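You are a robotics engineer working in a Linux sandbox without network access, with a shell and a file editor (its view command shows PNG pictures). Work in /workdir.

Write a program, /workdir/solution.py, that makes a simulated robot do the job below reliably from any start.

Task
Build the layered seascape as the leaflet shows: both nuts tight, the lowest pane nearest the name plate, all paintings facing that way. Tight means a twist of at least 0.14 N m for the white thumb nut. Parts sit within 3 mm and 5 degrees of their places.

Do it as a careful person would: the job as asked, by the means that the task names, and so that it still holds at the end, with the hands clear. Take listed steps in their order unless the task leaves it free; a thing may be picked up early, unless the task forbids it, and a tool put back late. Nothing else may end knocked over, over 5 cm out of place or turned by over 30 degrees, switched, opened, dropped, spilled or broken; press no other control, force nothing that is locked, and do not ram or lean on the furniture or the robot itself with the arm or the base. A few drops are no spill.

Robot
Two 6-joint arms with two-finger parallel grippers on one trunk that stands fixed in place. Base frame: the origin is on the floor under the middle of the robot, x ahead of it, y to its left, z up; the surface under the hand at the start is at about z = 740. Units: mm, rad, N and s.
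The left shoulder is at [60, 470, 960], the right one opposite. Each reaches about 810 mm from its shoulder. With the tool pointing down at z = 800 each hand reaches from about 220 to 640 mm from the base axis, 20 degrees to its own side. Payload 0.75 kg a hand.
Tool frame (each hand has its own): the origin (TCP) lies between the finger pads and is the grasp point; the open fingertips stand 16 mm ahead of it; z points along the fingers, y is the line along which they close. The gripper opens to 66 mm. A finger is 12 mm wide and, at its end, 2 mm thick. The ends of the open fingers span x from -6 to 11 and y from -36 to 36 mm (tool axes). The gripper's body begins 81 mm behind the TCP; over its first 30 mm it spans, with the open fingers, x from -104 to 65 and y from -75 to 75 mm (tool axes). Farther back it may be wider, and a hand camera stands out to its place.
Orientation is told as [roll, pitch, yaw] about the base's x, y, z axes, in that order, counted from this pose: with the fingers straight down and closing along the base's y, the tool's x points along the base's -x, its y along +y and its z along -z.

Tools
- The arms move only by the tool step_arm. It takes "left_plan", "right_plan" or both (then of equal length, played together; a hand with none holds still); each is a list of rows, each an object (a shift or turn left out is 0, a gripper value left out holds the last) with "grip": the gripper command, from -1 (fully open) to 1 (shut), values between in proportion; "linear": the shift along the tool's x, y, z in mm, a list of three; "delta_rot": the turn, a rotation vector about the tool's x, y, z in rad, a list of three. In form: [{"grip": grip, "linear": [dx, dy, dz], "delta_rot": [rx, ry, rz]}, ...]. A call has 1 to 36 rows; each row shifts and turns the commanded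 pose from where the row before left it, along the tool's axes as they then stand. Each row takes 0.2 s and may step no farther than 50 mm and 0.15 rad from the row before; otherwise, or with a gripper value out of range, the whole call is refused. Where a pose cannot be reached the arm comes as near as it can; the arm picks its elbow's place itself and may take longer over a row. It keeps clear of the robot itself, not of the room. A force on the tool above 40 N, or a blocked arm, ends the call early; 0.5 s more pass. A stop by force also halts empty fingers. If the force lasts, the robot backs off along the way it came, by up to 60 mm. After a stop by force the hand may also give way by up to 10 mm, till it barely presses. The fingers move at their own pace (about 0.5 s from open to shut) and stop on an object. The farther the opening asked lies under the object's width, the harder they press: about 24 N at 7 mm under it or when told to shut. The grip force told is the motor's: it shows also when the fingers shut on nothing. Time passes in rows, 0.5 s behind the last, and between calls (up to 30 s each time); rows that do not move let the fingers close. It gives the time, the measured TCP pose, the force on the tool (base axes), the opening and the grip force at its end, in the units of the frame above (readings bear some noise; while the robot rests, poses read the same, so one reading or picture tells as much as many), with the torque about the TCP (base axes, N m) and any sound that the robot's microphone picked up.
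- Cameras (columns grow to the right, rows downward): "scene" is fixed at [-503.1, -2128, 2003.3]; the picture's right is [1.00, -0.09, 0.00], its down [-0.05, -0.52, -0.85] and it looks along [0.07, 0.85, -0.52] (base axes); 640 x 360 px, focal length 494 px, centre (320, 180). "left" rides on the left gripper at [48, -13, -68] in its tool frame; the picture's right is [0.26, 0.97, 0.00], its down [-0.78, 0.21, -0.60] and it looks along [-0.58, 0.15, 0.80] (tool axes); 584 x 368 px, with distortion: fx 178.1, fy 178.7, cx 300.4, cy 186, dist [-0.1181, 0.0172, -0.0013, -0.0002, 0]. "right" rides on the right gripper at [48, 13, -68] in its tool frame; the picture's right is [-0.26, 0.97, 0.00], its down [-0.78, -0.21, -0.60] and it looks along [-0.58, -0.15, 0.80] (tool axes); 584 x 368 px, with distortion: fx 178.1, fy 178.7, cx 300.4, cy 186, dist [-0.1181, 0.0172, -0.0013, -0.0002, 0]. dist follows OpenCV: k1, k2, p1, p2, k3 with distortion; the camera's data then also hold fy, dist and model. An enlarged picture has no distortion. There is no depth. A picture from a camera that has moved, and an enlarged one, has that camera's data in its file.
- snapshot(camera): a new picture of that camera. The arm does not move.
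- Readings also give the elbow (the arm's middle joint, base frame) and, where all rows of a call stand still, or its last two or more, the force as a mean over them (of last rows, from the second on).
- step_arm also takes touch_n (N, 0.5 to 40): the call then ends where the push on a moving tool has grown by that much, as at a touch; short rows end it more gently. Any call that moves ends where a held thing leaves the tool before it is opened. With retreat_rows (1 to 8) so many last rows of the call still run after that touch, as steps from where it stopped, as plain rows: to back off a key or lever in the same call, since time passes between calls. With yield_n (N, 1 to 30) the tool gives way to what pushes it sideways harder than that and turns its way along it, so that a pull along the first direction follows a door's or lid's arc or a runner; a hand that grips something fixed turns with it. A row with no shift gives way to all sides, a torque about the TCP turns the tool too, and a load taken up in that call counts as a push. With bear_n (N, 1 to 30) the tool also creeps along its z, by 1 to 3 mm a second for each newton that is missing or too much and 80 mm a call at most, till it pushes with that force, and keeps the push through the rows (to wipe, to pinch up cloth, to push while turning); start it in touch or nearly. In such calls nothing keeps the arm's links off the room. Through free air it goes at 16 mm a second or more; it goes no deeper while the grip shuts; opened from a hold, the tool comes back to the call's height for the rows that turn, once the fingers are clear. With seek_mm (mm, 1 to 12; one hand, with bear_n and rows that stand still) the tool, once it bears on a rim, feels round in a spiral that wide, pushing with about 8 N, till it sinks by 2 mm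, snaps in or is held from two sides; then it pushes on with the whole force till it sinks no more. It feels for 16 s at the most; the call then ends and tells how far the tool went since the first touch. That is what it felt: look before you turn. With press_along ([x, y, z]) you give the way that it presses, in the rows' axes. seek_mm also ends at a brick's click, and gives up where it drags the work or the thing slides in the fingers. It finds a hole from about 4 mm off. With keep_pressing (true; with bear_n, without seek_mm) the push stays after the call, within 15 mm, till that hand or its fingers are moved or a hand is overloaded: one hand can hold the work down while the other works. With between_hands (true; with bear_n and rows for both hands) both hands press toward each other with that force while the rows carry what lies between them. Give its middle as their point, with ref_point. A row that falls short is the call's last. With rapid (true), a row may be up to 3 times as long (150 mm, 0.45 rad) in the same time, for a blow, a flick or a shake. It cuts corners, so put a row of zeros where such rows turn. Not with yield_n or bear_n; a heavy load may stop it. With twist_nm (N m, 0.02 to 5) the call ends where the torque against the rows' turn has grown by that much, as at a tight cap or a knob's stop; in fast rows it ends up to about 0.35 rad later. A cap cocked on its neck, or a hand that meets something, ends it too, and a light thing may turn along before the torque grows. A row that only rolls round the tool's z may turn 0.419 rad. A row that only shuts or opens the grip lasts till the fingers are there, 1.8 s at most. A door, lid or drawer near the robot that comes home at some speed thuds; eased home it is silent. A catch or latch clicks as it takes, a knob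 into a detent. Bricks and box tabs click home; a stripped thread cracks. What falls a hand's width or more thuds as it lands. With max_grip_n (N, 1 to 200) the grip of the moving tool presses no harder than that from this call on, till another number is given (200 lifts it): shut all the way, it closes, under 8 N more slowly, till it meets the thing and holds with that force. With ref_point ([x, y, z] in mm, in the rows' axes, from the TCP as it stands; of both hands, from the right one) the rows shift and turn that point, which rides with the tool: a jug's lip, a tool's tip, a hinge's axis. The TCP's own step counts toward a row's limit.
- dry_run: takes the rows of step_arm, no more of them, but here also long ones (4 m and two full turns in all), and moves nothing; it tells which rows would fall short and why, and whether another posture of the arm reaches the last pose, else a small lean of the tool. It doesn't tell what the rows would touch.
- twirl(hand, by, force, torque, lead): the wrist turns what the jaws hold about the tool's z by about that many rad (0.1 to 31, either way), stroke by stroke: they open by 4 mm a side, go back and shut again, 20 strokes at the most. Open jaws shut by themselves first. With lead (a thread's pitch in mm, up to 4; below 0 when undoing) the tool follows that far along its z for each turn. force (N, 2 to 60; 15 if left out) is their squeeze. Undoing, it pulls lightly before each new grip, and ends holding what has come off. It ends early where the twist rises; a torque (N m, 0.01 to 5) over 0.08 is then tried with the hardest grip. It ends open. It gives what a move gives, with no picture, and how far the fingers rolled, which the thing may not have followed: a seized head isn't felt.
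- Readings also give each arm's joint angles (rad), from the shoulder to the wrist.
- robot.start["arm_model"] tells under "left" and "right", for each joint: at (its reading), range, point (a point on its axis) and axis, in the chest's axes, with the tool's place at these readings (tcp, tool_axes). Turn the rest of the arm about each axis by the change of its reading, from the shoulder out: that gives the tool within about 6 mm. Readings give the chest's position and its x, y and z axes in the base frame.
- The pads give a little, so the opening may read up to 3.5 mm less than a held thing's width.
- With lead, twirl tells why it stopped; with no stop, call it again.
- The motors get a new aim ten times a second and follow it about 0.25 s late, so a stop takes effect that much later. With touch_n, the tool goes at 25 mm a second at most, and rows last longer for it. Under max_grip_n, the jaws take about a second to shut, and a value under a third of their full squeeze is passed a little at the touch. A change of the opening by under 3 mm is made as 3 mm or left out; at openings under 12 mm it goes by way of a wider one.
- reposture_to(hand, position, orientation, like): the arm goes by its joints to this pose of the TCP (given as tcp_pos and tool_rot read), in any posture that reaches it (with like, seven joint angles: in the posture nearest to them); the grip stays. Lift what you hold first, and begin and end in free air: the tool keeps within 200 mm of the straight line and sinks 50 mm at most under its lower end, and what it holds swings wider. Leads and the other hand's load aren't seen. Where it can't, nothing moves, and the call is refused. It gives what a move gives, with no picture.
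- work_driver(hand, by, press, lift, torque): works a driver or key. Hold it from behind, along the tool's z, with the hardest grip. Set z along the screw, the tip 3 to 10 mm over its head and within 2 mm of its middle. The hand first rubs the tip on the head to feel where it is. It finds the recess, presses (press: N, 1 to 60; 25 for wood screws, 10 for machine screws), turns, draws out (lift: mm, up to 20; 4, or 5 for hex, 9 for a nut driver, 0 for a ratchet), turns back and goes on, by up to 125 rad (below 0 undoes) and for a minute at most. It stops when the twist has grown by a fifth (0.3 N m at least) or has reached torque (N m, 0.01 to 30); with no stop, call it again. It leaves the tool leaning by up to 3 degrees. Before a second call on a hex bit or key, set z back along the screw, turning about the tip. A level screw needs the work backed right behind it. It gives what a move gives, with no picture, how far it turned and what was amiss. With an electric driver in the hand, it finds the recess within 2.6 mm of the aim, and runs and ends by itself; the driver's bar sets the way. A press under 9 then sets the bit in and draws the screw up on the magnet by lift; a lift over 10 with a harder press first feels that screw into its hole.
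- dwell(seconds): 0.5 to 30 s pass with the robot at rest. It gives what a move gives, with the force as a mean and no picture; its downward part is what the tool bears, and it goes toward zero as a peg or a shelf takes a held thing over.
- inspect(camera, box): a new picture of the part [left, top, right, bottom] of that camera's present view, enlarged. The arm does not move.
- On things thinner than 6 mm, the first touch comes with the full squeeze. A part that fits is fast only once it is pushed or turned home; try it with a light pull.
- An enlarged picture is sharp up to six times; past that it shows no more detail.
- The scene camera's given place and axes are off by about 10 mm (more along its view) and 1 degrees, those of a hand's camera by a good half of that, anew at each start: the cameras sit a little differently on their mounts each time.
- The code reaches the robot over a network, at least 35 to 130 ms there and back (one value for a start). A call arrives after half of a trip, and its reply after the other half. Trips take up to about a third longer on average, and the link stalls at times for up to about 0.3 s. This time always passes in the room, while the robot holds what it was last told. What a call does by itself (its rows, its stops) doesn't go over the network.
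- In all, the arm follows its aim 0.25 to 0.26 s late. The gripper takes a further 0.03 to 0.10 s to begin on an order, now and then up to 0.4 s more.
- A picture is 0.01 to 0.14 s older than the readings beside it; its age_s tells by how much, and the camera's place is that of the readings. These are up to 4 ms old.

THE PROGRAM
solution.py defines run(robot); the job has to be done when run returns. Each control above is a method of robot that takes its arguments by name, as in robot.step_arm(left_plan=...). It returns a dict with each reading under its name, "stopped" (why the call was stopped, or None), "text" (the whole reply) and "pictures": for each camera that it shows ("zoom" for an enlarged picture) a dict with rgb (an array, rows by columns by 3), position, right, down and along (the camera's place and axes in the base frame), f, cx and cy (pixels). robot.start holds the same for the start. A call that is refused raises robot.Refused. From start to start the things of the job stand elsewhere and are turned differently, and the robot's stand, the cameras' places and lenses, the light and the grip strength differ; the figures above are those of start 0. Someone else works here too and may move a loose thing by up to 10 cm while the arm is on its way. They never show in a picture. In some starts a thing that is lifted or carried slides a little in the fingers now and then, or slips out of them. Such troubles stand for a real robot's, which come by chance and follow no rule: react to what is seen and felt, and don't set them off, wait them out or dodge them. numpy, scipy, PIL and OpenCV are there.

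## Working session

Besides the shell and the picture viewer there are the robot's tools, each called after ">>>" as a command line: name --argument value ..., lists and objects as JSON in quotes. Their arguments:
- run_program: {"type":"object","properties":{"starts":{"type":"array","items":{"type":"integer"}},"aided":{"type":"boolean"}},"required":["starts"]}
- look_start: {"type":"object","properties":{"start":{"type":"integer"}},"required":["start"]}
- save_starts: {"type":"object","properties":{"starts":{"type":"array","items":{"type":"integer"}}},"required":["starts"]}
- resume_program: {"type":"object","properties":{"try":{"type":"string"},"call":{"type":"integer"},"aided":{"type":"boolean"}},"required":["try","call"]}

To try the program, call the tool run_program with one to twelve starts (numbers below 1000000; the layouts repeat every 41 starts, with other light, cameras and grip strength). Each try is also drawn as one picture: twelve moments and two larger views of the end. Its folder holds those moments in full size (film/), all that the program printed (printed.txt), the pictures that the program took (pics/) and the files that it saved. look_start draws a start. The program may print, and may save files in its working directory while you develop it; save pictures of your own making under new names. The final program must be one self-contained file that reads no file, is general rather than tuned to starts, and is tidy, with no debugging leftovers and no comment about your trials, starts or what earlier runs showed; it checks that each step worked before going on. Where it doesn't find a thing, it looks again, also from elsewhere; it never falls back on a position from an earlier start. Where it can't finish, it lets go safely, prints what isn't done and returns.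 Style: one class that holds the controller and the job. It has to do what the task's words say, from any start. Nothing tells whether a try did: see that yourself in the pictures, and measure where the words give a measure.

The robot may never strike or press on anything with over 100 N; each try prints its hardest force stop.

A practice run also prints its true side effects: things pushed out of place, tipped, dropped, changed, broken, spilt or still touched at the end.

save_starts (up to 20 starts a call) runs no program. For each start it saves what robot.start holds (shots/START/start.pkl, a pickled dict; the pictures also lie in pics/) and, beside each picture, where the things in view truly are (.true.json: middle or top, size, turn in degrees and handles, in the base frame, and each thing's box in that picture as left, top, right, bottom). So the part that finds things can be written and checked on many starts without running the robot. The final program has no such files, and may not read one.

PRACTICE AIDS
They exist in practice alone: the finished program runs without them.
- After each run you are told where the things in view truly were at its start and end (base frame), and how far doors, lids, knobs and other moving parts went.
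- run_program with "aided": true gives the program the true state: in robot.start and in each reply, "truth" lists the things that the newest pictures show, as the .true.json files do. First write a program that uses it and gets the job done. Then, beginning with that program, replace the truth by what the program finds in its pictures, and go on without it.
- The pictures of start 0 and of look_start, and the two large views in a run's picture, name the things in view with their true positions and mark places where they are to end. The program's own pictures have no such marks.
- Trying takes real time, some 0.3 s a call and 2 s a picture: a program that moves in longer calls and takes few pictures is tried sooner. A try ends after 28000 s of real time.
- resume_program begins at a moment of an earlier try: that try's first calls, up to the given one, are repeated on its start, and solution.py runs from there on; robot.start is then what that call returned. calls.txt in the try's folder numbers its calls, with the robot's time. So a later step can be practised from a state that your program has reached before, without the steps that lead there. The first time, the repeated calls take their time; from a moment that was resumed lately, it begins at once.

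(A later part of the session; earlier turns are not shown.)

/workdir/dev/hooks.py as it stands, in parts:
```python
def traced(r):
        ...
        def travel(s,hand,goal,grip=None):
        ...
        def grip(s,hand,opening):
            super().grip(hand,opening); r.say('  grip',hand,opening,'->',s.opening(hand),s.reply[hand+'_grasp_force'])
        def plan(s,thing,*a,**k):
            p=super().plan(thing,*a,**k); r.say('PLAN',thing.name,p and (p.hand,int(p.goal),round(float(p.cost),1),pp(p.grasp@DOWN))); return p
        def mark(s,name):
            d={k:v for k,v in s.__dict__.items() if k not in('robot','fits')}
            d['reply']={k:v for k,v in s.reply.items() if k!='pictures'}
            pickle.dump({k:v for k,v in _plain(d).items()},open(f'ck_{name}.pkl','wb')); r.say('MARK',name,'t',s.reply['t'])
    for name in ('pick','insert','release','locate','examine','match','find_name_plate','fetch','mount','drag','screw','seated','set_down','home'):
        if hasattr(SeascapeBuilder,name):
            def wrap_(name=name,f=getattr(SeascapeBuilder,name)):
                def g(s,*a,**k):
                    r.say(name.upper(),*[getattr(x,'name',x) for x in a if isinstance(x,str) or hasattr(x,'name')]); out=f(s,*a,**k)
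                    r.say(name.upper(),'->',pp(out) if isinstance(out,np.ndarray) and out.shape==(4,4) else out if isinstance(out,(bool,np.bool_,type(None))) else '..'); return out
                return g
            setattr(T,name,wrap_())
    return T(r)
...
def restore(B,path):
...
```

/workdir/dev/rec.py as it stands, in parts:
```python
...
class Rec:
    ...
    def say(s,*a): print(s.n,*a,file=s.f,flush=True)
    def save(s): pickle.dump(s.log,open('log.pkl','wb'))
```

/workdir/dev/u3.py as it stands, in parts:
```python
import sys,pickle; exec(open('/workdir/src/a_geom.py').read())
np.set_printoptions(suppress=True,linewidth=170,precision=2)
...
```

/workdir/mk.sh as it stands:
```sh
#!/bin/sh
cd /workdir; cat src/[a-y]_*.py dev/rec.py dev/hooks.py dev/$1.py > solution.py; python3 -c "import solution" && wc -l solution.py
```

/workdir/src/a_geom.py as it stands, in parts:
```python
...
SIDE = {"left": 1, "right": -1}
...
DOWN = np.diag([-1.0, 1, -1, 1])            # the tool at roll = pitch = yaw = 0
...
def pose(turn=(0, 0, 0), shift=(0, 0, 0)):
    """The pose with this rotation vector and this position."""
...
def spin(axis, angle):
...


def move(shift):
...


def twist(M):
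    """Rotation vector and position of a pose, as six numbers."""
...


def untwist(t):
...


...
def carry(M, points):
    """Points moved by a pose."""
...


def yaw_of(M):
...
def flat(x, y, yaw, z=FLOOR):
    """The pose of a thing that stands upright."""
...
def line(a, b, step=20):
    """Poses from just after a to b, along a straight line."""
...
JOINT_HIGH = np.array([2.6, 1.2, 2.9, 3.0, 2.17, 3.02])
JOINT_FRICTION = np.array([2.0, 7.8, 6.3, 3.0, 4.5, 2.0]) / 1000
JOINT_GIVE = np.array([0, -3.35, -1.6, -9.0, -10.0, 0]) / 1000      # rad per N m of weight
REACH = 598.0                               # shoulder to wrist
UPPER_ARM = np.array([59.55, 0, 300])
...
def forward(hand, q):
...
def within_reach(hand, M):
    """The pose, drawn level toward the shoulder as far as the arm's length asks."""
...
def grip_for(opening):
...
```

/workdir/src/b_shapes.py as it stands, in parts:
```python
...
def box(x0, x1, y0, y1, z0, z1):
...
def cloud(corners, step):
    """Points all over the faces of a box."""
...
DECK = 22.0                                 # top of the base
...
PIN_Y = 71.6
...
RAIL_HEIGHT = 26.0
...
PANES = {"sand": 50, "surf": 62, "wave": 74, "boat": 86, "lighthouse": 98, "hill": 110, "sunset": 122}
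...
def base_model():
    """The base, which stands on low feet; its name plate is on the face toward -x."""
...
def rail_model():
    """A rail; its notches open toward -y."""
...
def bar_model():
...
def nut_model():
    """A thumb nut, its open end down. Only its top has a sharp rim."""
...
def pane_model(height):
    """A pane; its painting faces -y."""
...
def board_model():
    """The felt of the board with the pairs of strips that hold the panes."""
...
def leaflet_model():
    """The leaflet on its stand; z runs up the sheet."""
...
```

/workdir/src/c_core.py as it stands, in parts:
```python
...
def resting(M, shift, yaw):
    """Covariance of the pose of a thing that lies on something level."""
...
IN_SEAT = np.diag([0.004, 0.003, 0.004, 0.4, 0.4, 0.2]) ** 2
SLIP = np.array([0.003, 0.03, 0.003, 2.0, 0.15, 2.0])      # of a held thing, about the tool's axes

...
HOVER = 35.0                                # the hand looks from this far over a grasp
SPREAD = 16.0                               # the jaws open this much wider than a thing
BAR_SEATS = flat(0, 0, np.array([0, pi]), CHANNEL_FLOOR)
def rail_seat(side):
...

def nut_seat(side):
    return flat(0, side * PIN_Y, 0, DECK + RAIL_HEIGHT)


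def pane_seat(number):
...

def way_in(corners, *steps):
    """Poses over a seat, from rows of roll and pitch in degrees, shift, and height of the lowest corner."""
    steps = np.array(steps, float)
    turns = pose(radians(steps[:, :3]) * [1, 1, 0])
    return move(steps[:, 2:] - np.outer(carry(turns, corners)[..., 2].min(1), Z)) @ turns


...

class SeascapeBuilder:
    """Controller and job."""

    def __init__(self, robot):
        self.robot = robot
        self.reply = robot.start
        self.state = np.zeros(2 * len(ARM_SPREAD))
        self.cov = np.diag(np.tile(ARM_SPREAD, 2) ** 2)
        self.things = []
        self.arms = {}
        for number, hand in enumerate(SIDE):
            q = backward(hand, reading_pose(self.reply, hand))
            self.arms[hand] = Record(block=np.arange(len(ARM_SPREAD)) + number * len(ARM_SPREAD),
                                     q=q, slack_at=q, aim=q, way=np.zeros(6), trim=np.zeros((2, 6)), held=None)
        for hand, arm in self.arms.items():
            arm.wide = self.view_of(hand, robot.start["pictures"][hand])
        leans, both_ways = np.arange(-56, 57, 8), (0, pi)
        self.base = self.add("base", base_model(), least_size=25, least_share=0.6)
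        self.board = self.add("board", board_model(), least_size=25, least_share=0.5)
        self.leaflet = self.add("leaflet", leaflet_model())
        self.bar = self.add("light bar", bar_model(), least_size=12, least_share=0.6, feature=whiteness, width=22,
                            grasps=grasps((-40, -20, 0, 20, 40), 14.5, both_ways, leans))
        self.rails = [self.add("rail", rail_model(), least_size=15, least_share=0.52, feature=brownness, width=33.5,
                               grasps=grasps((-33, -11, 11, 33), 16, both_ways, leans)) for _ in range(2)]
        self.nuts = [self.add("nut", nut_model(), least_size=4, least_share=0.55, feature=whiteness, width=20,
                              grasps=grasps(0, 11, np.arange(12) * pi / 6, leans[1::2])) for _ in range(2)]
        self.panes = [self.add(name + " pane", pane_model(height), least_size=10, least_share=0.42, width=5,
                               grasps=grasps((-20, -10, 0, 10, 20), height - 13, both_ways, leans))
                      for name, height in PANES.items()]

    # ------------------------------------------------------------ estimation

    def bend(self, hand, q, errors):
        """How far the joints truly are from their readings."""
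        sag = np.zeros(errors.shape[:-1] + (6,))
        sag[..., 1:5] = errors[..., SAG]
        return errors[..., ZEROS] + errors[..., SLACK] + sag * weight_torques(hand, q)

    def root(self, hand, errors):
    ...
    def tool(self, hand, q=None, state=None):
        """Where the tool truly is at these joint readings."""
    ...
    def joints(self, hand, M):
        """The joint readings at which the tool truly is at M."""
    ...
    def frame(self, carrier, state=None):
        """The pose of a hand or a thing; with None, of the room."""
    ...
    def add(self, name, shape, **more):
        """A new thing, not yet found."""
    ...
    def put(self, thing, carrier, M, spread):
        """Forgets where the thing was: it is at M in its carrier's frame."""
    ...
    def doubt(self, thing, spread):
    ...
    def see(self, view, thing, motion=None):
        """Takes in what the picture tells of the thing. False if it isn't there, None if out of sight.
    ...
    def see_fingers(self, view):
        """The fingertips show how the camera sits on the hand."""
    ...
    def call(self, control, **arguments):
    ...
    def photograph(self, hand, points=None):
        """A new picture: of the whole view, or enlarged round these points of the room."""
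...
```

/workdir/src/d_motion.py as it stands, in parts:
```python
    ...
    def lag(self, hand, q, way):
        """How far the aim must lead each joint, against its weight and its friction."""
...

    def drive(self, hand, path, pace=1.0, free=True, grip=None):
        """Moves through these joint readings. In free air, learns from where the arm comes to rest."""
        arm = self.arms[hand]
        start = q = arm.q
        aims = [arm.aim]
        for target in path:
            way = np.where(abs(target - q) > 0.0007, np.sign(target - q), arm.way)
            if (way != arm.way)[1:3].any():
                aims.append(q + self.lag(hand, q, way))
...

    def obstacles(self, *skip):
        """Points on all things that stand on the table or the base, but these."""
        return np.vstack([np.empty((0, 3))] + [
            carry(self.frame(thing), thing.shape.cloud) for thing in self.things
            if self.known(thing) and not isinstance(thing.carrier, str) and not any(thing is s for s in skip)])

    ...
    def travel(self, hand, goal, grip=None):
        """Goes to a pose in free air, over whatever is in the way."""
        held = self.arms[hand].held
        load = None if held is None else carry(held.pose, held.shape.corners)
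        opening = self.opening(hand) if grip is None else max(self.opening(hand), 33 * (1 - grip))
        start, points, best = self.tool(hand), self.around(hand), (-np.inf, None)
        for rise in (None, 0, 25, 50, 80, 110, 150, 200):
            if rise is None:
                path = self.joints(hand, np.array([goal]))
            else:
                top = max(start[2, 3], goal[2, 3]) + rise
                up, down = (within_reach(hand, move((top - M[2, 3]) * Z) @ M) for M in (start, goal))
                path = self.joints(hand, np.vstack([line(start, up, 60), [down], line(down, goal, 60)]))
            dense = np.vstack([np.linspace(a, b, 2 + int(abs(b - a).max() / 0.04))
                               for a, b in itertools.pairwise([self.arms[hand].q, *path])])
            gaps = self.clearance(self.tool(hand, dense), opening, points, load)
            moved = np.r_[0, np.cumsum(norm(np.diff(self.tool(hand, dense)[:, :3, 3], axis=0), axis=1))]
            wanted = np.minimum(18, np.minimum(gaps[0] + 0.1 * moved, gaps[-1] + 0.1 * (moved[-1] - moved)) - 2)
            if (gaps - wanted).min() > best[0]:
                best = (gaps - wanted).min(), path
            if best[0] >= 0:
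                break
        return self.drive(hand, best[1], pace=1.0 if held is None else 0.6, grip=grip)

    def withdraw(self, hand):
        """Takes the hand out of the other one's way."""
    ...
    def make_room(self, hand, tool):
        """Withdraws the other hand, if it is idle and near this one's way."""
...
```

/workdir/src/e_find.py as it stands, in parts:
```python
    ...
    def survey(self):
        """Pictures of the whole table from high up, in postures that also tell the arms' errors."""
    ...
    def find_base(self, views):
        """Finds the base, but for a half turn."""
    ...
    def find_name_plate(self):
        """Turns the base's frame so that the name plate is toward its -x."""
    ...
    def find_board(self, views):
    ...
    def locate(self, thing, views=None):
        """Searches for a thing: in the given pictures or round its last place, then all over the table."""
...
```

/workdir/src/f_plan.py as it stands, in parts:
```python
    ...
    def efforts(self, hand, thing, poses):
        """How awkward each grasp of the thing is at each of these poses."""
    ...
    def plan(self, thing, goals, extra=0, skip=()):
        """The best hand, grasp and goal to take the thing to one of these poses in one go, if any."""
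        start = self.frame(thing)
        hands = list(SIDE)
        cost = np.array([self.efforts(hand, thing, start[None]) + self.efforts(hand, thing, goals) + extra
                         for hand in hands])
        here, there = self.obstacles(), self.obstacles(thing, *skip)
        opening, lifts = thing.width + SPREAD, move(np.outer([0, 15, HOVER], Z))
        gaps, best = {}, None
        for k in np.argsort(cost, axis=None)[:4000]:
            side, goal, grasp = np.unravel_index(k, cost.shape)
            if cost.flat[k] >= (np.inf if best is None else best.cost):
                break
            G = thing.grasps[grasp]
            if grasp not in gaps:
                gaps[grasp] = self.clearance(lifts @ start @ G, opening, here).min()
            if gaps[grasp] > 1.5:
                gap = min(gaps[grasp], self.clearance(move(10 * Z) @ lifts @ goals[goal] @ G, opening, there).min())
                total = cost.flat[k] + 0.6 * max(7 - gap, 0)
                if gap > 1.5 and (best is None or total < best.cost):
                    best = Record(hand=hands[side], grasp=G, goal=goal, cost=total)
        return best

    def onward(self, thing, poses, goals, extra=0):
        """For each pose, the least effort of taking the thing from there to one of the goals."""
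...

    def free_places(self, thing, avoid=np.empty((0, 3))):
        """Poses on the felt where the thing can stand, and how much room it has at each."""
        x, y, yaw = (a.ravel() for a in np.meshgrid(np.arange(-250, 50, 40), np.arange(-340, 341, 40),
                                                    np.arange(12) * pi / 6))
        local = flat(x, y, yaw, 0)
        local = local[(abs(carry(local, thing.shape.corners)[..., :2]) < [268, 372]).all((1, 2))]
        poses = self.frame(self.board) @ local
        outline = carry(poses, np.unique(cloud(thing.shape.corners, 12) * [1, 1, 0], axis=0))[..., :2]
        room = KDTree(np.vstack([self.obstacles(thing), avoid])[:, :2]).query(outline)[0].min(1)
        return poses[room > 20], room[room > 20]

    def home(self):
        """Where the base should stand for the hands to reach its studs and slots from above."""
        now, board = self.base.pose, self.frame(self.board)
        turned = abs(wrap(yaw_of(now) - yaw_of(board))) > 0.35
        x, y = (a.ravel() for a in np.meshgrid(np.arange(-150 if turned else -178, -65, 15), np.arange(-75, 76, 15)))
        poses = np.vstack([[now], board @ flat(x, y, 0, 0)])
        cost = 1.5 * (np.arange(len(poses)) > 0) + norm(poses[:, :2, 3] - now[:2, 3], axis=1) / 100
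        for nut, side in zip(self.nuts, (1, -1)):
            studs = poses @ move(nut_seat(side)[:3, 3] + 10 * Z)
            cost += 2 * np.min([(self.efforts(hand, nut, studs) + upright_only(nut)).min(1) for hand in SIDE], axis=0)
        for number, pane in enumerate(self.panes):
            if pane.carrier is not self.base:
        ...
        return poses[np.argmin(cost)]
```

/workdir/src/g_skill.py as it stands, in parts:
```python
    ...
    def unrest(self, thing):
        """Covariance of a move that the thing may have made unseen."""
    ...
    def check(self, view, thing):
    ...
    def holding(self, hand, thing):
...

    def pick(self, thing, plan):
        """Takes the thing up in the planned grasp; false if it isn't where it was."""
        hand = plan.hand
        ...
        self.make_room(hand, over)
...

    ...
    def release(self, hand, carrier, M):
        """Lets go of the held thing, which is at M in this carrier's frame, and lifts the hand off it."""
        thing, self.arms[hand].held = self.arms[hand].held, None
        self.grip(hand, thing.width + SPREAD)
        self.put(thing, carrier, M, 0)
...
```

```bash
cd /workdir
python3 - <<'E'
p='/workdir/src/d_motion.py'; s=open(p).read()
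a=s.index('    def drive('); b=s.index('    def obstacles(')
s=s[:a]+'''    def lose_aim(self, hand):
        """After a stop or a move of the robot's own, the aim is only known roughly."""
        arm = self.arms[hand]
        arm.way, arm.synced = np.zeros(6), False
        arm.aim = arm.q + self.lag(hand, arm.q, arm.way)

    def sync(self, hand):
        """Sets the aim outright, in free air; rows only tell how it changes."""
        self.lose_aim(hand)
        M = forward(hand, self.arms[hand].aim) @ DOWN
        try:
            reply = self.call("reposture_to", hand=hand, position=M[:3, 3].tolist(),
                              orientation=Rotation.from_matrix(M[:3, :3]).as_euler("xyz").tolist(),
                              like=list(self.reply[hand + "_joint angles"]))
            self.arms[hand].synced = not reply["stopped"]
        except self.robot.Refused:
            pass

    def drive(self, hand, path, pace=1.0, free=True, grip=None):
        """Moves through these joint readings. In free air, learns from where the arm comes to rest."""
        arm = self.arms[hand]
        q, aims = arm.q, [arm.aim]
        for target in path:
            way = np.where(abs(target - q) > WORTH_TURNING, np.sign(target - q), arm.way)
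            if (way != arm.way)[1:3].any():
                aims.append(q + self.lag(hand, q, way))
            aims.append(target + self.lag(hand, target, way))
            q, arm.way = target, way
        rows = []
        for a, b in itertools.pairwise(aims):
            poses = forward(hand, np.linspace(a, b, 9))
            steps = twist(inv(poses[:-1]) @ poses[1:])
            size = max(norm(steps[:, :3], axis=1).max() / 0.14, norm(steps[:, 3:], axis=1).max() / 46) * 8
            poses = forward(hand, np.linspace(a, b, int(size / pace) + 2))
            rows += [{"delta_rot": step[:3].tolist(), "linear": step[3:].tolist()}
                     for step in twist(inv(poses[:-1]) @ poses[1:])]
        if grip is not None:
            rows[0]["grip"] = grip
        rows.append({})
        arm.aim = aims[-1]
        for first in range(0, len(rows), 36):
            stopped = self.call("step_arm", **{hand + "_plan": rows[first:first + 36]})["stopped"]
            if stopped:
                self.lose_aim(hand)
            if arm.held is not None and not self.holding(hand, arm.held):
                raise LookupError(f"the {arm.held.name} has left the fingers")
            if stopped:
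                return False
        if free:
            miss = np.clip(q - arm.q, -0.02, 0.02)
            arm.trim += np.where([arm.way <= 0, arm.way > 0], 0.3, 0.1) * miss
        return True

    def glide(self, hand, poses, **options):
        """Moves the tool through these poses, straight from each to the next."""
        path = np.vstack([line(a, b) for a, b in itertools.pairwise([self.tool(hand), *poses])])
        return self.drive(hand, self.joints(hand, path), **options)

    def lower(self, hand, goal):
        """A short step that may meet something; false if the tool stays above the goal."""
        return self.glide(hand, [goal], pace=0.3, free=False) and (self.tool(hand) - goal)[2, 3] < 3.5

'''+s[b:]
s=s.replace('''        held = self.arms[hand].held
        load =''','''        if not self.arms[hand].synced:
            self.sync(hand)
        held = self.arms[hand].held
        load =''')
s=s.replace("pace=1.0 if held is None else 0.6","pace=1.0 if held is None else 0.8")
open(p,'w').write(s)

p='/workdir/src/a_geom.py'; s=open(p).read()
s=s.replace('''JOINT_FRICTION = np.array([2.0, 7.8, 6.3, 3.0, 4.5, 2.0]) / 1000
JOINT_GIVE = np.array([0, -3.35, -1.6, -9.0, -10.0, 0]) / 1000      # rad per N m of weight
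''','''JOINT_FRICTION = np.array([2.5, 8.0, 7.5, 2.6, 4.5, 3.0]) / 1000
JOINT_GIVE = np.array([0, -3.1, -1.7, -10.0, -6.0, 0]) / 1000       # rad per N m of weight
WORTH_TURNING = np.array([0.7, 2.5, 2.0, 1.5, 1.5, 1.5]) / 1000     # least move for which a joint reverses
''')
open(p,'w').write(s)

p='/workdir/src/c_core.py'; s=open(p).read()
s=s.replace("q=q, slack_at=q, aim=q, way=np.zeros(6), trim=np.zeros((2, 6)), held=None)","q=q, slack_at=q, aim=q, way=np.zeros(6), trim=np.zeros((2, 6)),\n                                     synced=False, held=None)")
a=s.index("        leans, both_ways = np.arange"); b=s.index("    # ------------------------------------------------------------ estimation")
s=s[:a]+'''        leans, both_ways = np.arange(-56, 57, 8), (0, pi)
        self.base = self.add("base", base_model(), least_size=25, least_share=0.6, width=22,
                             grasps=grasps((-40, -20, 0, 20, 40), DECK + 9, both_ways, leans[2:-2]))
        self.board = self.add("board", board_model(), least_size=25, least_share=0.5)
        self.leaflet = self.add("leaflet", leaflet_model())
        self.bar = self.add("light bar", bar_model(), least_size=12, least_share=0.6, feature=whiteness, width=22,
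                            grasps=grasps((-40, -20, 0, 20, 40), 14.5, both_ways, leans), way=BAR_WAY)
        self.rails = [self.add("rail", rail_model(), least_size=15, least_share=0.52, feature=brownness, width=33.5,
                               grasps=grasps((-33, -11, 11, 33), 16, both_ways, leans), way=RAIL_WAY)
                      for _ in range(2)]
        nut_grasps = np.vstack([grasps(0, height, np.arange(24) * pi / 12, leans) for height in (11, 16)])
        self.nuts = [self.add("nut", nut_model(), least_size=4, least_share=0.55, feature=whiteness, width=20.7,
                              grasps=nut_grasps, way=NUT_WAY) for _ in range(2)]
        self.panes = [self.add(name + " pane", pane_model(height), least_size=10, least_share=0.42, width=5,
                               grasps=grasps((-20, -10, 0, 10, 20), height - 13, both_ways, leans), way=PANE_WAY)
                      for name, height in PANES.items()]

'''+s[b:]
a=s.index("def way_in("); b=s.index("class SeascapeBuilder")
s=s[:a]+'''# Ways into the seats, as rows of roll and pitch in degrees, shift, and height of the lowest corner.
# A tilted part enters with one corner, well inside, and then moves over to the walls beside that corner.
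BAR_WAY = ((10, 2.5, -2, 2, 12), (10, 2.5, -2, 2, 6.3), (10, 2.5, 1, -1, 6.3), (2, 0.5, 0.7, -0.7, 4.5), (0, 0, 0, 0, 2.5))
RAIL_WAY = ((0, 0, 0, 0, 37), (0, 0, 0, 0, 28), (0, 0, 0, 0, 17), (0, 0, 0, 0, 8), (0, 0, 0, 1, 0))
NUT_WAY = ((0, 0, 0, 0, 11), (0, 0, 0, 0, 6.5))
PANE_WAY = ((0, 5, -2.5, 0, 20), (0, 5, -2.5, 0, 11.5), (0, 5, 2, 0, 11.5), (0, 1, 1.2, 0, 9), (0, 0, 0, 0, 1))


def way_in(thing):
    """The thing's poses on its way in, in the frame of its seat."""
    steps = np.array(thing.way, float)
    turns = pose(radians(steps[:, :3]) * [1, 1, 0])
    return move(steps[:, 2:] - np.outer(carry(turns, thing.shape.corners)[..., 2].min(1), Z)) @ turns


def upright_only(nut):
    """Rules out the grasps that can't spin the nut about its axis."""
    return np.where((nut.grasps[:, 2, 2] < -0.999) & (nut.grasps[:, 2, 3] < 22), 0, np.inf)


'''+s[b:]
s=s.replace('''def nut_seat(side):
    return flat(0, side * PIN_Y, 0, DECK + RAIL_HEIGHT)
''','''def nut_seats(side):
    return flat(0, side * PIN_Y, np.arange(6) * pi / 3, DECK + RAIL_HEIGHT)
''')
s=s.replace('''SLIP = np''','''ASKEW = np.diag([0.04, 0.03, 0.01, 1.0, 1.0, 2.0]) ** 2    # of a thing that may have missed its seat
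SLIP = np''')
open(p,'w').write(s)

p='/workdir/src/f_plan.py'; s=open(p).read()
s=s.replace("here, there = self.obstacles(), self.obstacles(thing, *skip)","here, there = self.obstacles(*skip), self.obstacles(thing, *skip)")
s=s.replace("studs = poses @ move(nut_seat(side)[:3, 3] + 10 * Z)","studs = poses @ nut_seats(side)[0]")
s=s.replace('''            cost += 2 * np.min([(self.efforts(hand, nut, studs) + upright_only(nut)).min(1) for hand in SIDE], axis=0)''','''            cost += 2 * np.min([(self.efforts(hand, nut, studs) + upright_only(nut)).min(1) for hand in SIDE], axis=0)''')
s=s.replace("def free_places(self, thing, avoid=np.empty((0, 3))):","def free_places(self, thing, avoid):")
s=s.replace("np.arange(12) * pi / 6))\n        local","np.arange(0, 2 * pi, pi / 6 if thing.name != \"nut\" else pi / 2)))\n        local")
open(p,'w').write(s)

p='/workdir/src/g_skill.py'; s=open(p).read()
s=s[:s.index('    def pick(')]+'''    def take_hold(self, thing, plan):
        """Shuts the fingers on the thing in the planned grasp; false if it isn't where it was."""
        hand, planned = plan.hand, self.frame(thing)
        over = move(HOVER * Z) @ planned @ plan.grasp
        self.make_room(hand, over)
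        self.travel(hand, over, grip=grip_for(thing.width + SPREAD))
        view = self.photograph(hand)
        self.see_fingers(view)
        if thing.carrier is not None:
            self.see(view, thing.carrier)
        if not self.check(view, thing):
            self.locate(thing)
            return False
        if norm((self.frame(thing) - planned)[:3, 3]) > 8:
            return False
        goal = self.frame(thing) @ plan.grasp
        self.glide(hand, [move(HOVER * Z) @ goal, move(21 * Z) @ goal], pace=0.5)
        self.glide(hand, [move(9 * Z) @ goal], pace=0.4)
        if self.lower(hand, goal):
            self.grip(hand, 0)
            if self.holding(hand, thing):
                return True
        self.let_go(hand, thing)
        self.locate(thing)
        return False

    def let_go(self, hand, thing):
        """Opens the fingers and lifts them off the thing."""
        self.arms[hand].held = None
        self.grip(hand, thing.width + SPREAD)
        self.glide(hand, [within_reach(hand, move(HOVER * Z) @ self.tool(hand))], pace=0.6)

    def pick(self, thing, plan):
        """Takes the thing up; false if it isn't where it was."""
        hand = plan.hand
        if not self.take_hold(thing, plan):
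            return False
        found = twist(inv(self.tool(hand)) @ self.frame(thing) @ plan.grasp) * [0, 1, 0, 1, 0, 1]
        self.put(thing, hand, untwist(found) @ inv(plan.grasp), 0)
        self.doubt(thing, 0.25 * self.unrest(thing))
        self.arms[hand].held = thing
        self.glide(hand, [move(HOVER * Z) @ self.tool(hand)], pace=0.4)
        return True

    def release(self, hand, carrier, M):
        """Lets go of the held thing, which is at M in this carrier's frame."""
        thing = self.arms[hand].held
        self.let_go(hand, thing)
        self.put(thing, carrier, M, 0)
        self.doubt(thing, self.unrest(thing))

    def set_down(self, hand, M):
        """Stands the held thing on the felt."""
        thing = self.arms[hand].held
        self.make_room(hand, M)
        self.travel(hand, move(22 * Z) @ M @ inv(thing.pose))
        self.check(self.photograph(hand), thing)
        self.glide(hand, [move(9 * Z) @ M @ inv(thing.pose)], pace=0.4)
        self.lower(hand, move(-0.5 * Z) @ M @ inv(thing.pose))
        self.release(hand, None, M)
        if not self.check(self.photograph(hand), thing):
            self.locate(thing)

    def tool_for(self, thing, M):
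        """The tool's pose that brings the held thing to M in the base's frame."""
        return self.frame(self.base) @ M @ inv(thing.pose)

    def watch(self, hand):
        """Looks at the held thing and at the work under it."""
        view = self.photograph(hand)
        self.check(view, self.arms[hand].held)
        found = self.check(view, self.base)
        for rail in self.rails:
            if rail.carrier is self.base:
                self.see(view, rail)
        return found

    def astray(self, thing, M):
        """How far the thing's corners are from where they would be at M in the base's frame."""
        corners = thing.shape.corners
        return carry(inv(self.frame(self.base) @ M) @ self.frame(thing), corners) - corners

    def insert(self, hand, seat):
        """Takes the held thing into its seat. Where it stands on something instead, tries a little aside."""
        thing = self.arms[hand].held
        way = way_in(thing)
        over = self.tool_for(thing, move(16 * Z) @ seat @ way[0])
        self.make_room(hand, over)
        self.travel(hand, over)
        for number, radius in enumerate((0, 0, 1.2, 1.2, 1.2, 1.2, 2.4, 2.4, 2.4, 2.4, 2.4)):
            aside = seat @ spin(Z, 2.4 * number) @ move(radius * X) @ spin(Z, -2.4 * number)
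            for height in (7, 0):
                self.watch(hand)
                self.glide(hand, [self.tool_for(thing, move(height * Z) @ aside @ way[0])], pace=0.4)
            if all(self.lower(hand, self.tool_for(thing, aside @ step)) for step in way[1:]):
                self.watch(hand)
                if self.astray(thing, aside @ way[-1])[:, 2].max() < 4.5:
                    return True
            here = self.tool(hand)
            over = self.tool_for(thing, move(16 * Z) @ seat @ way[0])
            self.glide(hand, [move((over - here)[2, 3] * Z) @ here, over], pace=0.4, free=False)
        return False

    def seated(self, hand, thing, seat):
        """Looks whether the thing sits in its seat."""
        view = self.photograph(hand)
        self.check(view, self.base)
        return bool(self.see(view, thing, ASKEW)) and norm(self.astray(thing, seat), axis=1).max() < 2.8

    def screw(self, hand):
        """Runs the held nut down its stud and tightens it."""
        nut, self.arms[hand].held = self.arms[hand].held, None
        for _ in range(4):
            reply = self.call("twirl", hand=hand, by=25, force=15, torque=0.22, lead=1.0)
            self.robot.say(reply["text"].split("\\n")[0], reply["stopped"], self.tool(hand)[:3, 3], reply[hand + "_moment"])
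            if "twist" in reply["text"]:
                break
        self.lose_aim(hand)
        self.arms[hand].held = nut

    def drag(self, goal):
        """Slides the base to this pose, holding it by the light bar."""
        base = self.base
        for _ in range(6):
            way = twist(inv(base.pose) @ goal)
            if norm(way[3:]) < 14 and abs(way[2]) < 0.15:
                return
            step = flat(*goal[:2, 3], yaw_of(base.pose) + np.clip(way[2], -1.6, 1.6))
            plan = self.plan(base, step[None], skip=(base, self.bar))
            if plan is None:
                break
            if self.take_hold(base, plan):
                hand = plan.hand
                grasp = inv(base.pose) @ self.tool(hand)
                path = [move(step[:3, 3] - base.pose[:3, 3]) @ base.pose @ grasp]
                path += list(line(step @ spin(Z, -np.clip(way[2], -1.6, 1.6)), step) @ grasp)
                self.glide(hand, path, pace=0.3, free=False)
                M = self.tool(hand) @ inv(grasp)
                M = flat(*M[:2, 3], yaw_of(M))
                self.let_go(hand, base)
                self.put(base, None, M, resting(M, 2, 0.03))
                view = self.photograph(hand)
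                self.see(view, base, resting(M, 3, 0.06))
                self.see(view, self.bar, ASKEW)

    # ------------------------------------------------------------ the job

    def stage(self, thing, goals, extra=0, avoid=np.empty((0, 3))):
        """Moves the thing about the felt till one grasp takes it to one of the goals; gives that plan."""
        for _ in range(6):
            in_the_way = (norm((avoid - self.frame(thing)[:3, 3])[:, :2], axis=1) < 26).any()
            plan = None if in_the_way else self.plan(thing, goals, extra)
            if thing.carrier is not None or plan is not None and plan.cost < 9:
                break
            poses, room = self.free_places(thing, avoid)
            far = 30 + norm((poses - goals[0])[:, :2, 3], axis=1) / 20
            later = np.minimum(self.onward(thing, poses, goals, extra), far) + (30 / room) ** 2
            relay = self.plan(thing, poses, later[:, None])
            if relay is None or plan is not None and plan.cost < relay.cost + 2:
                break
            if self.pick(thing, relay):
                self.set_down(relay.hand, poses[relay.goal])
        if plan is None:
            raise RuntimeError(f"no hand can take the {thing.name} to its place")
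        return plan

    def mount(self, thing, seats):
        """Puts a part into one of these seats."""
        is_nut = thing.name == "nut"
        for _ in range(6):
            plan = self.stage(thing, self.frame(self.base) @ seats, upright_only(thing) if is_nut else 0)
            hand, seat = plan.hand, seats[plan.goal]
            if not self.pick(thing, plan):
                continue
            if not self.insert(hand, seat):
                break
            if is_nut:
                self.screw(hand)
            self.release(hand, self.base, seat)
            if self.seated(hand, thing, seat):
                return
        raise RuntimeError(f"the {thing.name} doesn't go into its place")

    def share_out(self, pair, seats):
        """Pairs two like parts with the two sides of the base, so that each has an easy way."""
        def cost(thing, side):
            here, goals = self.frame(thing), seats(side)
            return min(self.onward(thing, here[None], goals)[0], 10) + norm((goals[0] - here)[:2, 3]) / 50
        sides = min(((1, -1), (-1, 1)), key=lambda sides: sum(map(cost, pair, sides)))
        return list(zip(pair, sides))

    def find_all(self):
        for _ in range(3):
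            views = self.survey()
            if self.find_base(views) and self.find_board(views):
                break
        else:
            raise RuntimeError("the base and its board can't be found")
        for thing in [self.bar, *self.rails, *self.nuts]:
            self.locate(thing, views)
        self.find_name_plate()

    def fit_rails(self):
        for rail, side in self.share_out(self.rails, lambda side: self.base.pose @ rail_seat(side)[None]):
            self.mount(rail, rail_seat(side)[None])

    def bring_base_near(self):
        """Clears the nuts out of the base's way, each to its side, and slides the base to where the hands reach it."""
        home = self.home()
        way = np.vstack([line(self.base.pose, move((home - self.base.pose)[:3, 3]) @ self.base.pose),
                         line(move((home - self.base.pose)[:3, 3]) @ self.base.pose, home)])
        swept = carry(way, cloud(box(-92, 92, -92, 92, 0, 0), 15)).reshape(-1, 3)
        for nut, side in self.share_out(self.nuts, lambda side: home @ nut_seats(side)):
            self.stage(nut, home @ nut_seats(side), upright_only(nut), swept)
        self.drag(home)

    def fit_nuts(self):
        for nut, side in self.share_out(self.nuts, lambda side: self.base.pose @ nut_seats(side)):
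            self.mount(nut, nut_seats(side))
'''
open(p,'w').write(s)
E
cat > dev/j1.py <<'E'
STEPS=[('found',lambda B:B.find_all()),('bar',lambda B:B.mount(B.bar,BAR_SEATS)),('rails',lambda B:B.fit_rails()),('near',lambda B:B.bring_base_near()),('nuts',lambda B:B.fit_nuts())]+[
  (n,lambda B,k=k:B.mount(B.panes[k],pane_seat(k)[None])) for k,n in enumerate(PANES)]
def run(robot):
    import json,os
    r=Rec(robot); cfg=json.load(open('/workdir/cfg.json')); names=[n for n,_ in STEPS]; first=0
    try:
        if cfg.get('from'):
            r.start={**r.start,'pictures':pickle.load(open('/workdir/shots/0/start.pkl','rb'))['pictures']}
        B=traced(r)
        if cfg.get('from'):
            restore(B,f"/workdir/runs/{cfg['try']}/ck_{cfg['from']}.pkl"); first=names.index(cfg['from'])+1
        for n,f in STEPS[first:names.index(cfg.get('to','sunset'))+1]: f(B); B.mark(n)
        for h in SIDE: B.withdraw(h)
    except Exception: traceback.print_exc(limit=-2); r.say(traceback.format_exc())
    finally: r.save()
E
sed -i "s/'seated','set_down','home')/'seated','set_down','home','stage','take_hold')/" dev/hooks.py
echo '{"to":"nuts"}' > cfg.json; ./mk.sh j1
```

```text
1527 solution.py
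```

>>> run_program --starts '[0,7,33]'

```text
start 0: the program ran to its end; ended at 1659 s after 462 calls; force stops 0; side effects: none; picture: runs/018_start0/film.png
truly, at the start (base frame, mm): seascape base middle [535.0, 30.0, 778.0], turned -90.0 degrees; light bar middle [388.0, 13.0, 758.0], turned 10.0 degrees; notched rail middle [545.0, 169.0, 763.0], turned 90.0 degrees; notched rail middle [544.0, -144.0, 763.0], turned 91.0 degrees; sand pane middle [405.0, -245.0, 775.0], turned -90.0 degrees; surf pane middle [390.0, 305.0, 781.0], turned -90.0 degrees; wave pane middle [515.0, -245.0, 787.0], turned -90.0 degrees; boat pane middle [475.0, 305.0, 793.0], turned -90.0 degrees; lighthouse pane middle [560.0, 305.0, 799.0], turned -90.0 degrees; hill pane middle [630.0, -265.0, 805.0], turned -90.0 degrees; sunset pane middle [652.0, 325.0, 811.0], turned -90.0 degrees; white thumb nut middle [466.0, -101.0, 759.0], turned 167.0 degrees; white thumb nut middle [422.0, 285.0, 759.0], turned -178.0 degrees; seascape board middle [605.0, 30.0, 751.0], turned -90.0 degrees
truly, at the end (base frame, mm): seascape base middle [418.0, 9.0, 778.0], turned -100.0 degrees; light bar middle [418.0, 9.0, 771.0], turned 80.0 degrees; notched rail middle [429.0, 74.0, 785.0], turned 80.0 degrees; notched rail middle [407.0, -55.0, 785.0], turned -100.0 degrees; sand pane middle [405.0, -245.0, 775.0], turned -90.0 degrees; surf pane middle [390.0, 305.0, 781.0], turned -90.0 degrees; wave pane middle [515.0, -245.0, 787.0], turned -90.0 degrees; boat pane middle [475.0, 305.0, 793.0], turned -90.0 degrees; lighthouse pane middle [560.0, 305.0, 799.0], turned -90.0 degrees; hill pane middle [630.0, -265.0, 805.0], turned -90.0 degrees; sunset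 pane middle [655.0, 325.0, 811.0], turned -90.0 degrees; white thumb nut middle [405.0, -61.0, 809.0], turned 40.0 degrees; white thumb nut middle [430.0, 80.0, 811.0], turned -174.0 degrees; teal t-shirt middle [524.0, -620.0, 770.0], its own corners (two of the hem, then the upper outer ends) [[446.0, -599.0, 742.0], [512.0, -649.0, 745.0], [511.0, -706.0, 741.0], [468.0, -531.0, 741.0]], the middle of its top edge [622.0, -645.0, 749.0], 18% lying open; blue glass block middle [625.0, 478.0, 751.0], turned 75.0 degrees
Traceback (most recent call last):
  File "solution.py", line 1496, in g
    r.say(name.upper(),*[getattr(x,'name',x) for x in a if isinstance(x,str) or hasattr(x,'name')]); out=f(s,*a,**k)
                                                                                                         ~^^^^^^^^^^
  File "solution.py", line 1136, in locate
    raise RuntimeError(f"the {thing.name} can't be found")
RuntimeError: the nut can't be found

start 7: the program ran to its end; ended at 730 s after 269 calls; force stops 0; side effects: none; picture: runs/018_start7/film.png
truly, at the start (base frame, mm): seascape base middle [527.0, 27.0, 778.0], turned -89.0 degrees; light bar middle [388.0, 6.0, 758.0], turned -175.0 degrees; notched rail middle [535.0, 167.0, 763.0], turned 91.0 degrees; notched rail middle [540.0, -112.0, 763.0], turned -89.0 degrees; sand pane middle [402.0, -250.0, 775.0], turned -89.0 degrees; surf pane middle [377.0, 300.0, 781.0], turned -89.0 degrees; wave pane middle [512.0, -248.0, 787.0], turned -89.0 degrees; boat pane middle [462.0, 301.0, 793.0], turned -89.0 degrees; lighthouse pane middle [547.0, 303.0, 799.0], turned -89.0 degrees; hill pane middle [627.0, -266.0, 805.0], turned -89.0 degrees; sunset pane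 middle [639.0, 324.0, 811.0], turned -89.0 degrees; white thumb nut middle [338.0, -171.0, 759.0], turned -34.0 degrees; white thumb nut middle [331.0, 280.0, 759.0], turned 159.0 degrees; seascape board middle [597.0, 29.0, 751.0], turned -89.0 degrees
truly, at the end (base frame, mm): seascape base middle [436.0, 27.0, 778.0], turned -92.0 degrees; light bar middle [436.0, 26.0, 771.0], turned -92.0 degrees; notched rail middle [439.0, 93.0, 785.0], turned 88.0 degrees; notched rail middle [434.0, -38.0, 785.0], turned -92.0 degrees; sand pane middle [402.0, -250.0, 775.0], turned -89.0 degrees; surf pane middle [377.0, 300.0, 781.0], turned -89.0 degrees; wave pane middle [512.0, -248.0, 787.0], turned -89.0 degrees; boat pane middle [462.0, 301.0, 793.0], turned -89.0 degrees; lighthouse pane middle [547.0, 303.0, 799.0], turned -89.0 degrees; hill pane middle [627.0, -266.0, 805.0], turned -89.0 degrees; sunset pane middle [642.0, 324.0, 811.0], turned -89.0 degrees; white thumb nut middle [338.0, -171.0, 759.0], turned -34.0 degrees; white thumb nut middle [439.0, 98.0, 811.0], turned 8.0 degrees; blue glass block middle [625.0, 478.0, 751.0], turned 75.0 degrees; teal t-shirt middle [523.0, -620.0, 770.0], its own corners (two of the hem, then the upper outer ends) [[446.0, -599.0, 742.0], [512.0, -649.0, 745.0], [511.0, -706.0, 741.0], [468.0, -531.0, 741.0]], the middle of its top edge [622.0, -645.0, 749.0], 18% lying open
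Traceback (most recent call last):
  File "solution.py", line 1496, in g
    r.say(name.upper(),*[getattr(x,'name',x) for x in a if isinstance(x,str) or hasattr(x,'name')]); out=f(s,*a,**k)
                                                                                                         ~^^^^^^^^^^
  File "solution.py", line 1136, in locate
    raise RuntimeError(f"the {thing.name} can't be found")
RuntimeError: the nut can't be found

start 33: the program ran to its end; ended at 144 s after 79 calls; force stops 0; side effects: none; picture: runs/018_start33/film.png
truly, at the start (base frame, mm): seascape base middle [481.0, -24.0, 778.0], turned -90.0 degrees; light bar middle [331.0, -25.0, 758.0], turned 0.0 degrees; notched rail middle [490.0, 116.0, 763.0], turned 90.0 degrees; notched rail middle [492.0, -163.0, 763.0], turned -90.0 degrees; sand pane middle [353.0, -300.0, 775.0], turned -90.0 degrees; surf pane middle [334.0, 250.0, 781.0], turned -90.0 degrees; wave pane middle [463.0, -299.0, 787.0], turned -90.0 degrees; boat pane middle [419.0, 251.0, 793.0], turned -90.0 degrees; lighthouse pane middle [504.0, 252.0, 799.0], turned -90.0 degrees; hill pane middle [578.0, -318.0, 805.0], turned -90.0 degrees; sunset pane middle [596.0, 272.0, 811.0], turned -90.0 degrees; white thumb nut middle [288.0, -135.0, 759.0], turned 156.0 degrees; white thumb nut middle [294.0, 270.0, 759.0], turned 30.0 degrees; seascape board middle [551.0, -23.0, 751.0], turned -90.0 degrees; seascape leaflet middle [723.0, -22.0, 883.0], turned -90.0 degrees
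truly, at the end (base frame, mm): seascape base middle [481.0, -24.0, 778.0], turned -90.0 degrees; light bar middle [481.0, -23.0, 771.0], turned -89.0 degrees; notched rail middle [490.0, 116.0, 763.0], turned 90.0 degrees; notched rail middle [442.0, -138.0, 763.0], turned -90.0 degrees; sand pane middle [353.0, -300.0, 775.0], turned -90.0 degrees; surf pane middle [334.0, 250.0, 781.0], turned -90.0 degrees; wave pane middle [463.0, -299.0, 787.0], turned -90.0 degrees; boat pane middle [419.0, 251.0, 793.0], turned -90.0 degrees; lighthouse pane middle [504.0, 252.0, 799.0], turned -90.0 degrees; hill pane middle [578.0, -318.0, 805.0], turned -90.0 degrees; sunset pane middle [596.0, 272.0, 811.0], turned -90.0 degrees; white thumb nut middle [288.0, -135.0, 759.0], turned 156.0 degrees; seascape board middle [551.0, -23.0, 751.0], turned -90.0 degrees; blue glass block middle [575.0, 428.0, 751.0], turned 75.0 degrees; seascape leaflet middle [723.0, -22.0, 883.0], turned -90.0 degrees; green glass block middle [572.0, 543.0, 751.0], turned -15.0 degrees
Traceback (most recent call last):
  File "solution.py", line 1496, in g
    r.say(name.upper(),*[getattr(x,'name',x) for x in a if isinstance(x,str) or hasattr(x,'name')]); out=f(s,*a,**k)
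                                                                                                         ~^^^^^^^^^^
  File "solution.py", line 1382, in stage
    raise RuntimeError(f"no hand can take the {thing.name} to its place")
RuntimeError: no hand can take the rail to its place
```

```bash
cd /workdir; cut -c1-200 runs/018_start7/log.txt | sed -n '/MARK found/,/MARK rails/p' | grep -v "see base\|travel"  | sed 's/F \[[^]]*\] //'| head -130
```

```text
48 MARK found t 98.3
48 MOUNT light bar
48 STAGE light bar
48 PLAN light bar ('left', 1, 1.2, '(7.3,0.0,20.5|0.0,32.0,0.0)')
48 STAGE -> ..
48 PICK light bar
48 TAKE_HOLD light bar
50   see light bar True 0.99/160/0.5 0.99/160/0.5 0.99/160/0.4 moved (-0.1,-0.4,0.6|-0.1,0.0,-0.0) pose (387.2,6.3,750.1|0.0,-0.0,94.4)
51   glide left True miss [-0.62  0.33  0.29] [ 0.06  0.21 -0.04] op 38.1 
52   glide left True miss [-0.32  0.37 -0.67] [ 0.07  0.19 -0.02] op 38.1 
53   glide left True miss [-0.45  0.59 -0.24] [0.08 0.23 0.07] op 38.1 
54   grip left 0 -> 21.1 27.7
54 TAKE_HOLD -> True
55   glide left True miss [-0.8   1.26 -0.58] [ 0.08 -0.02 -0.06] op 21.1 in base (-138.9,-17.4,34.6|0.0,-0.2,93.6)
55 PICK -> True
55 INSERT left
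58   see light bar True 0.86/192/3.9 0.87/192/3.4 0.87/191/1.5 moved (-0.0,-0.4,0.1|0.1,-0.2,0.0) pose (-4.2,-0.1,21.4|-0.0,147.9,-0.0)
59   glide left True miss [-1.05 -0.96 -0.19] [-0.26 -0.06 -0.07] op 21.1 in base (0.9,-3.0,37.2|-4.0,16.1,179.2)
60   see light bar True 0.83/193/2.5 0.84/194/2.2 0.85/192/1.1 moved (-0.1,-0.1,0.0|-0.0,0.0,-0.0) pose (-4.2,-0.2,21.4|-0.1,147.9,0.0)
61   glide left True miss [ 0.05 -1.27 -1.37] [-0.37 -0.32 -0.03] op 21.1 in base (2.1,-3.4,29.1|-4.4,16.3,179.2)
62   glide left True miss [-0.34 -0.38  0.03] [-0.06 -0.11  0.02] op 21.1 in base (1.7,-2.4,24.7|4.1,-15.8,-179.2)
63   glide left True miss [ 0.4  -0.32 -0.28] [-0.36 -0.09  0.12] op 21.1 in base (-0.6,0.6,24.4|4.1,-16.2,-179.1)
64   glide left True miss [ 0.02 -0.64  0.88] [-0.38 -0.49  0.06] op 21.1 in base (-0.5,-0.1,19.7|1.5,-3.8,-179.9)
65   glide left True miss [-0.24 -0.54  2.48] [-0.14 -0.17  0.28] op 21.1 in base (-0.2,-0.6,18.2|0.3,-0.2,-179.7)
66   see light bar True 0.88/161/2.2 0.89/162/1.9 0.90/162/0.8 moved (0.0,-0.1,0.1|0.0,-0.0,-0.0) pose (-4.1,-0.2,21.3|-0.1,147.9,-0.0)
66 INSERT -> True
66 RELEASE left base
67   grip left 38.0 -> 38.1 0.0
68   glide left True miss [-0.24 -1.11  0.38] [-0.09  0.11 -0.03] op 38.1 
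68 RELEASE -> None
68 SEATED left light bar
69   see light bar True 0.98/120/1.8 0.99/119/0.7 0.99/119/0.2 moved (0.1,-0.5,0.4|0.1,-0.0,0.2) pose (-0.1,0.4,13.4|-0.0,-0.1,-179.9)
69 SEATED -> True
69 MOUNT -> None
69 MARK bar t 136.5
69 MOUNT rail
69 STAGE rail
69 PLAN rail ('right', 0, 0.7, '(17.4,0.0,23.0|0.0,24.0,0.0)')
69 STAGE -> ..
69 PICK rail
69 TAKE_HOLD rail
72   see rail True 0.80/256/1.8 0.80/256/1.4 0.81/256/0.9 moved (1.3,0.8,1.5|-0.0,-0.1,0.1) pose (538.9,-112.9,750.1|-0.2,-0.0,-179.1)
73   glide right True miss [-0.87 -0.78  0.48] [-0.02 -0.08 -0.06] op 50.0 
74   glide right True miss [2.   2.07 1.46] [ 0.45 -0.25  0.23] op 50.0 
75   glide right True miss [-0.64 -1.   -0.22] [ 0.1   0.05 -0.02] op 50.0 
76   grip right 0 -> 32.6 27.5
76 TAKE_HOLD -> True
77   glide right True miss [-0.49  1.09 -1.25] [0.09 0.15 0.12] op 32.6 in base (9.4,-138.7,33.8|-0.4,0.1,-179.9)
77 PICK -> True
77 INSERT right
79   see rail True 0.75/286/3.1 0.75/286/1.9 0.76/286/0.7 moved (0.8,-0.1,-2.4|-0.0,-1.8,-0.2) pose (5.9,0.0,29.2|-0.1,154.2,-0.0)
80   glide right True miss [-0.01 -0.56 -0.11] [ 0.03  0.37 -0.07] op 32.6 in base (-0.2,-66.2,65.8|0.6,-0.1,179.9)
81   see rail True 0.76/283/1.1 0.76/283/0.8 0.76/283/0.4 moved (-0.1,0.1,-0.0|-0.0,-0.0,-0.0) pose (6.0,0.0,29.3|-0.1,154.2,-0.0)
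82   glide right True miss [ 0.25 -0.77 -1.68] [-0.24  0.02  0.05] op 32.6 in base (0.2,-66.5,57.3|-0.0,-0.4,-179.9)
83   glide right True miss [-0.77 -0.61 -0.85] [-0.29 -0.09  0.17] op 32.6 in base (-0.7,-66.3,49.2|0.1,-0.5,-179.8)
84   glide right True miss [-0.92 -0.79 -0.95] [-0.33  0.2  -0.07] op 32.6 in base (-1.0,-66.5,38.0|0.3,0.5,179.9)
85   glide right True miss [-0.57 -0.71 -1.77] [0.04 0.02 0.03] op 32.6 in base (-0.6,-66.3,28.2|-0.0,0.1,-180.0)
86   glide right True miss [-0.91  0.12  0.73] [ 0.14 -0.04 -0.02] op 32.6 in base (-0.9,-66.4,22.7|-0.1,-0.2,180.0)
87   see rail True 0.71/284/1.2 0.71/284/0.2 0.71/284/0.1 moved (-0.2,-0.0,0.1|-0.0,0.0,0.0) pose (6.3,0.0,29.3|-0.1,154.2,-0.0)
87 INSERT -> True
87 RELEASE right base
88   grip right 49.5 -> 49.6 0.1
89   glide right True miss [ 0.79 -0.09  4.04] [ 0.25 -0.13  0.  ] op 49.6 
89 RELEASE -> None
89 SEATED right rail
90   see rail True 0.75/250/1.8 0.76/250/0.7 0.76/250/0.2 moved (0.3,0.4,0.5|-0.1,0.0,-0.0) pose (-0.2,-65.9,22.2|-0.0,-0.2,180.0)
90 SEATED -> True
90 MOUNT -> None
90 MOUNT rail
90 STAGE rail
90 PLAN rail ('left', 0, 0.3, '(-16.4,0.0,23.8|-25.1,0.0,178.2)')
90 STAGE -> ..
90 PICK rail
90 TAKE_HOLD rail
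93   see rail True 0.76/243/0.5 0.76/241/0.4 0.76/241/0.3 moved (-0.1,-0.6,0.3|-0.0,-0.1,-0.1) pose (534.1,165.3,750.0|0.0,-0.0,0.9)
94   glide left True miss [-0.21 -1.24  0.78] [-0.28 -0.12 -0.11] op 48.8 
95   glide left True miss [-0.38  0.36 -0.4 ] [ 0.1  -0.12  0.23] op 48.8 
96   glide left True miss [-0.66  0.16  0.13] [ 0.1  -0.01  0.01] op 48.8 
97   grip left 0 -> 32.9 27.8
97 TAKE_HOLD -> True
98   glide left True miss [-0.65 -0.   -2.13] [-0.01  0.29 -0.03] op 32.9 in base (9.3,140.0,33.0|0.1,0.3,-0.1)
98 PICK -> True
98 INSERT left
100   see rail True 0.73/264/0.9 0.73/264/0.8 0.73/264/0.5 moved (-0.1,0.0,-0.2|0.0,-0.1,-0.0) pose (9.6,-0.0,27.5|178.3,0.0,24.9)
100   see rail True 0.75/199/0.6 moved (0.1,-0.0,0.1|0.1,0.1,-0.1) pose (-0.2,-66.0,22.2|-0.1,-0.0,180.0)
101   glide left True miss [-0.92 -0.61  0.26] [-0.08  0.13 -0.04] op 32.9 in base (-1.0,65.0,66.2|-0.1,0.1,-0.0)
102   see rail True 0.71/266/0.6 0.71/266/0.5 0.71/266/0.3 moved (0.1,0.0,-0.1|0.0,0.0,-0.0) pose (9.7,-0.0,27.6|-178.3,-0.1,-25.0)
102   see rail True 0.75/205/0.3 moved (0.0,-0.0,-0.0|0.0,-0.0,-0.0) pose (-0.2,-66.0,22.3|-0.1,0.0,180.0)
103   glide left True miss [ 0.05 -0.26  0.31] [-0.   -0.13  0.06] op 32.9 in base (0.1,65.4,59.4|-0.0,-0.1,0.1)
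104   glide left True miss [-0.14  0.58  0.03] [ 0.   -0.25  0.18] op 32.9 in base (-0.0,66.2,50.1|-0.0,-0.2,0.2)
105   glide left True miss [-0.01  0.8  -1.46] [ 0.33 -0.02  0.16] op 32.9 in base (0.0,66.6,37.5|0.3,-0.0,0.2)
106   glide left True miss [ 0.19 -0.07 -0.04] [ 0.06 -0.25  0.2 ] op 32.9 in base (0.3,65.6,30.0|0.1,-0.3,0.2)
107   glide left True miss [ 0.02 -0.34  0.67] [ 0.12 -0.25  0.1 ] op 32.9 in base (0.1,66.3,22.7|0.1,-0.3,0.1)
108   see rail True 0.71/262/0.9 0.71/262/0.6 0.71/261/0.3 moved (-0.1,0.0,0.1|-0.0,0.1,-0.0) pose (9.6,-0.0,27.5|178.2,0.1,25.1)
108   see rail True 0.75/222/1.6 moved (0.3,0.1,0.1|0.1,0.0,-0.1) pose (-0.4,-66.0,22.3|-0.1,0.1,180.0)
108 INSERT -> True
108 RELEASE left base
109   grip left 49.5 -> 50.0 0.1
110   glide left True miss [-0.57  1.05  0.85] [-0.11 -0.1   0.46] op 50.0 
110 RELEASE -> None
110 SEATED left rail
111   see rail True 0.72/241/1.0 0.72/242/0.5 0.72/242/0.1 moved (-0.2,0.3,0.3|-0.0,-0.0,0.0) pose (-0.1,65.8,22.1|-0.1,-0.0,0.0)
111 SEATED -> True
111 MOUNT -> None
111 MARK rails t 205.6
```

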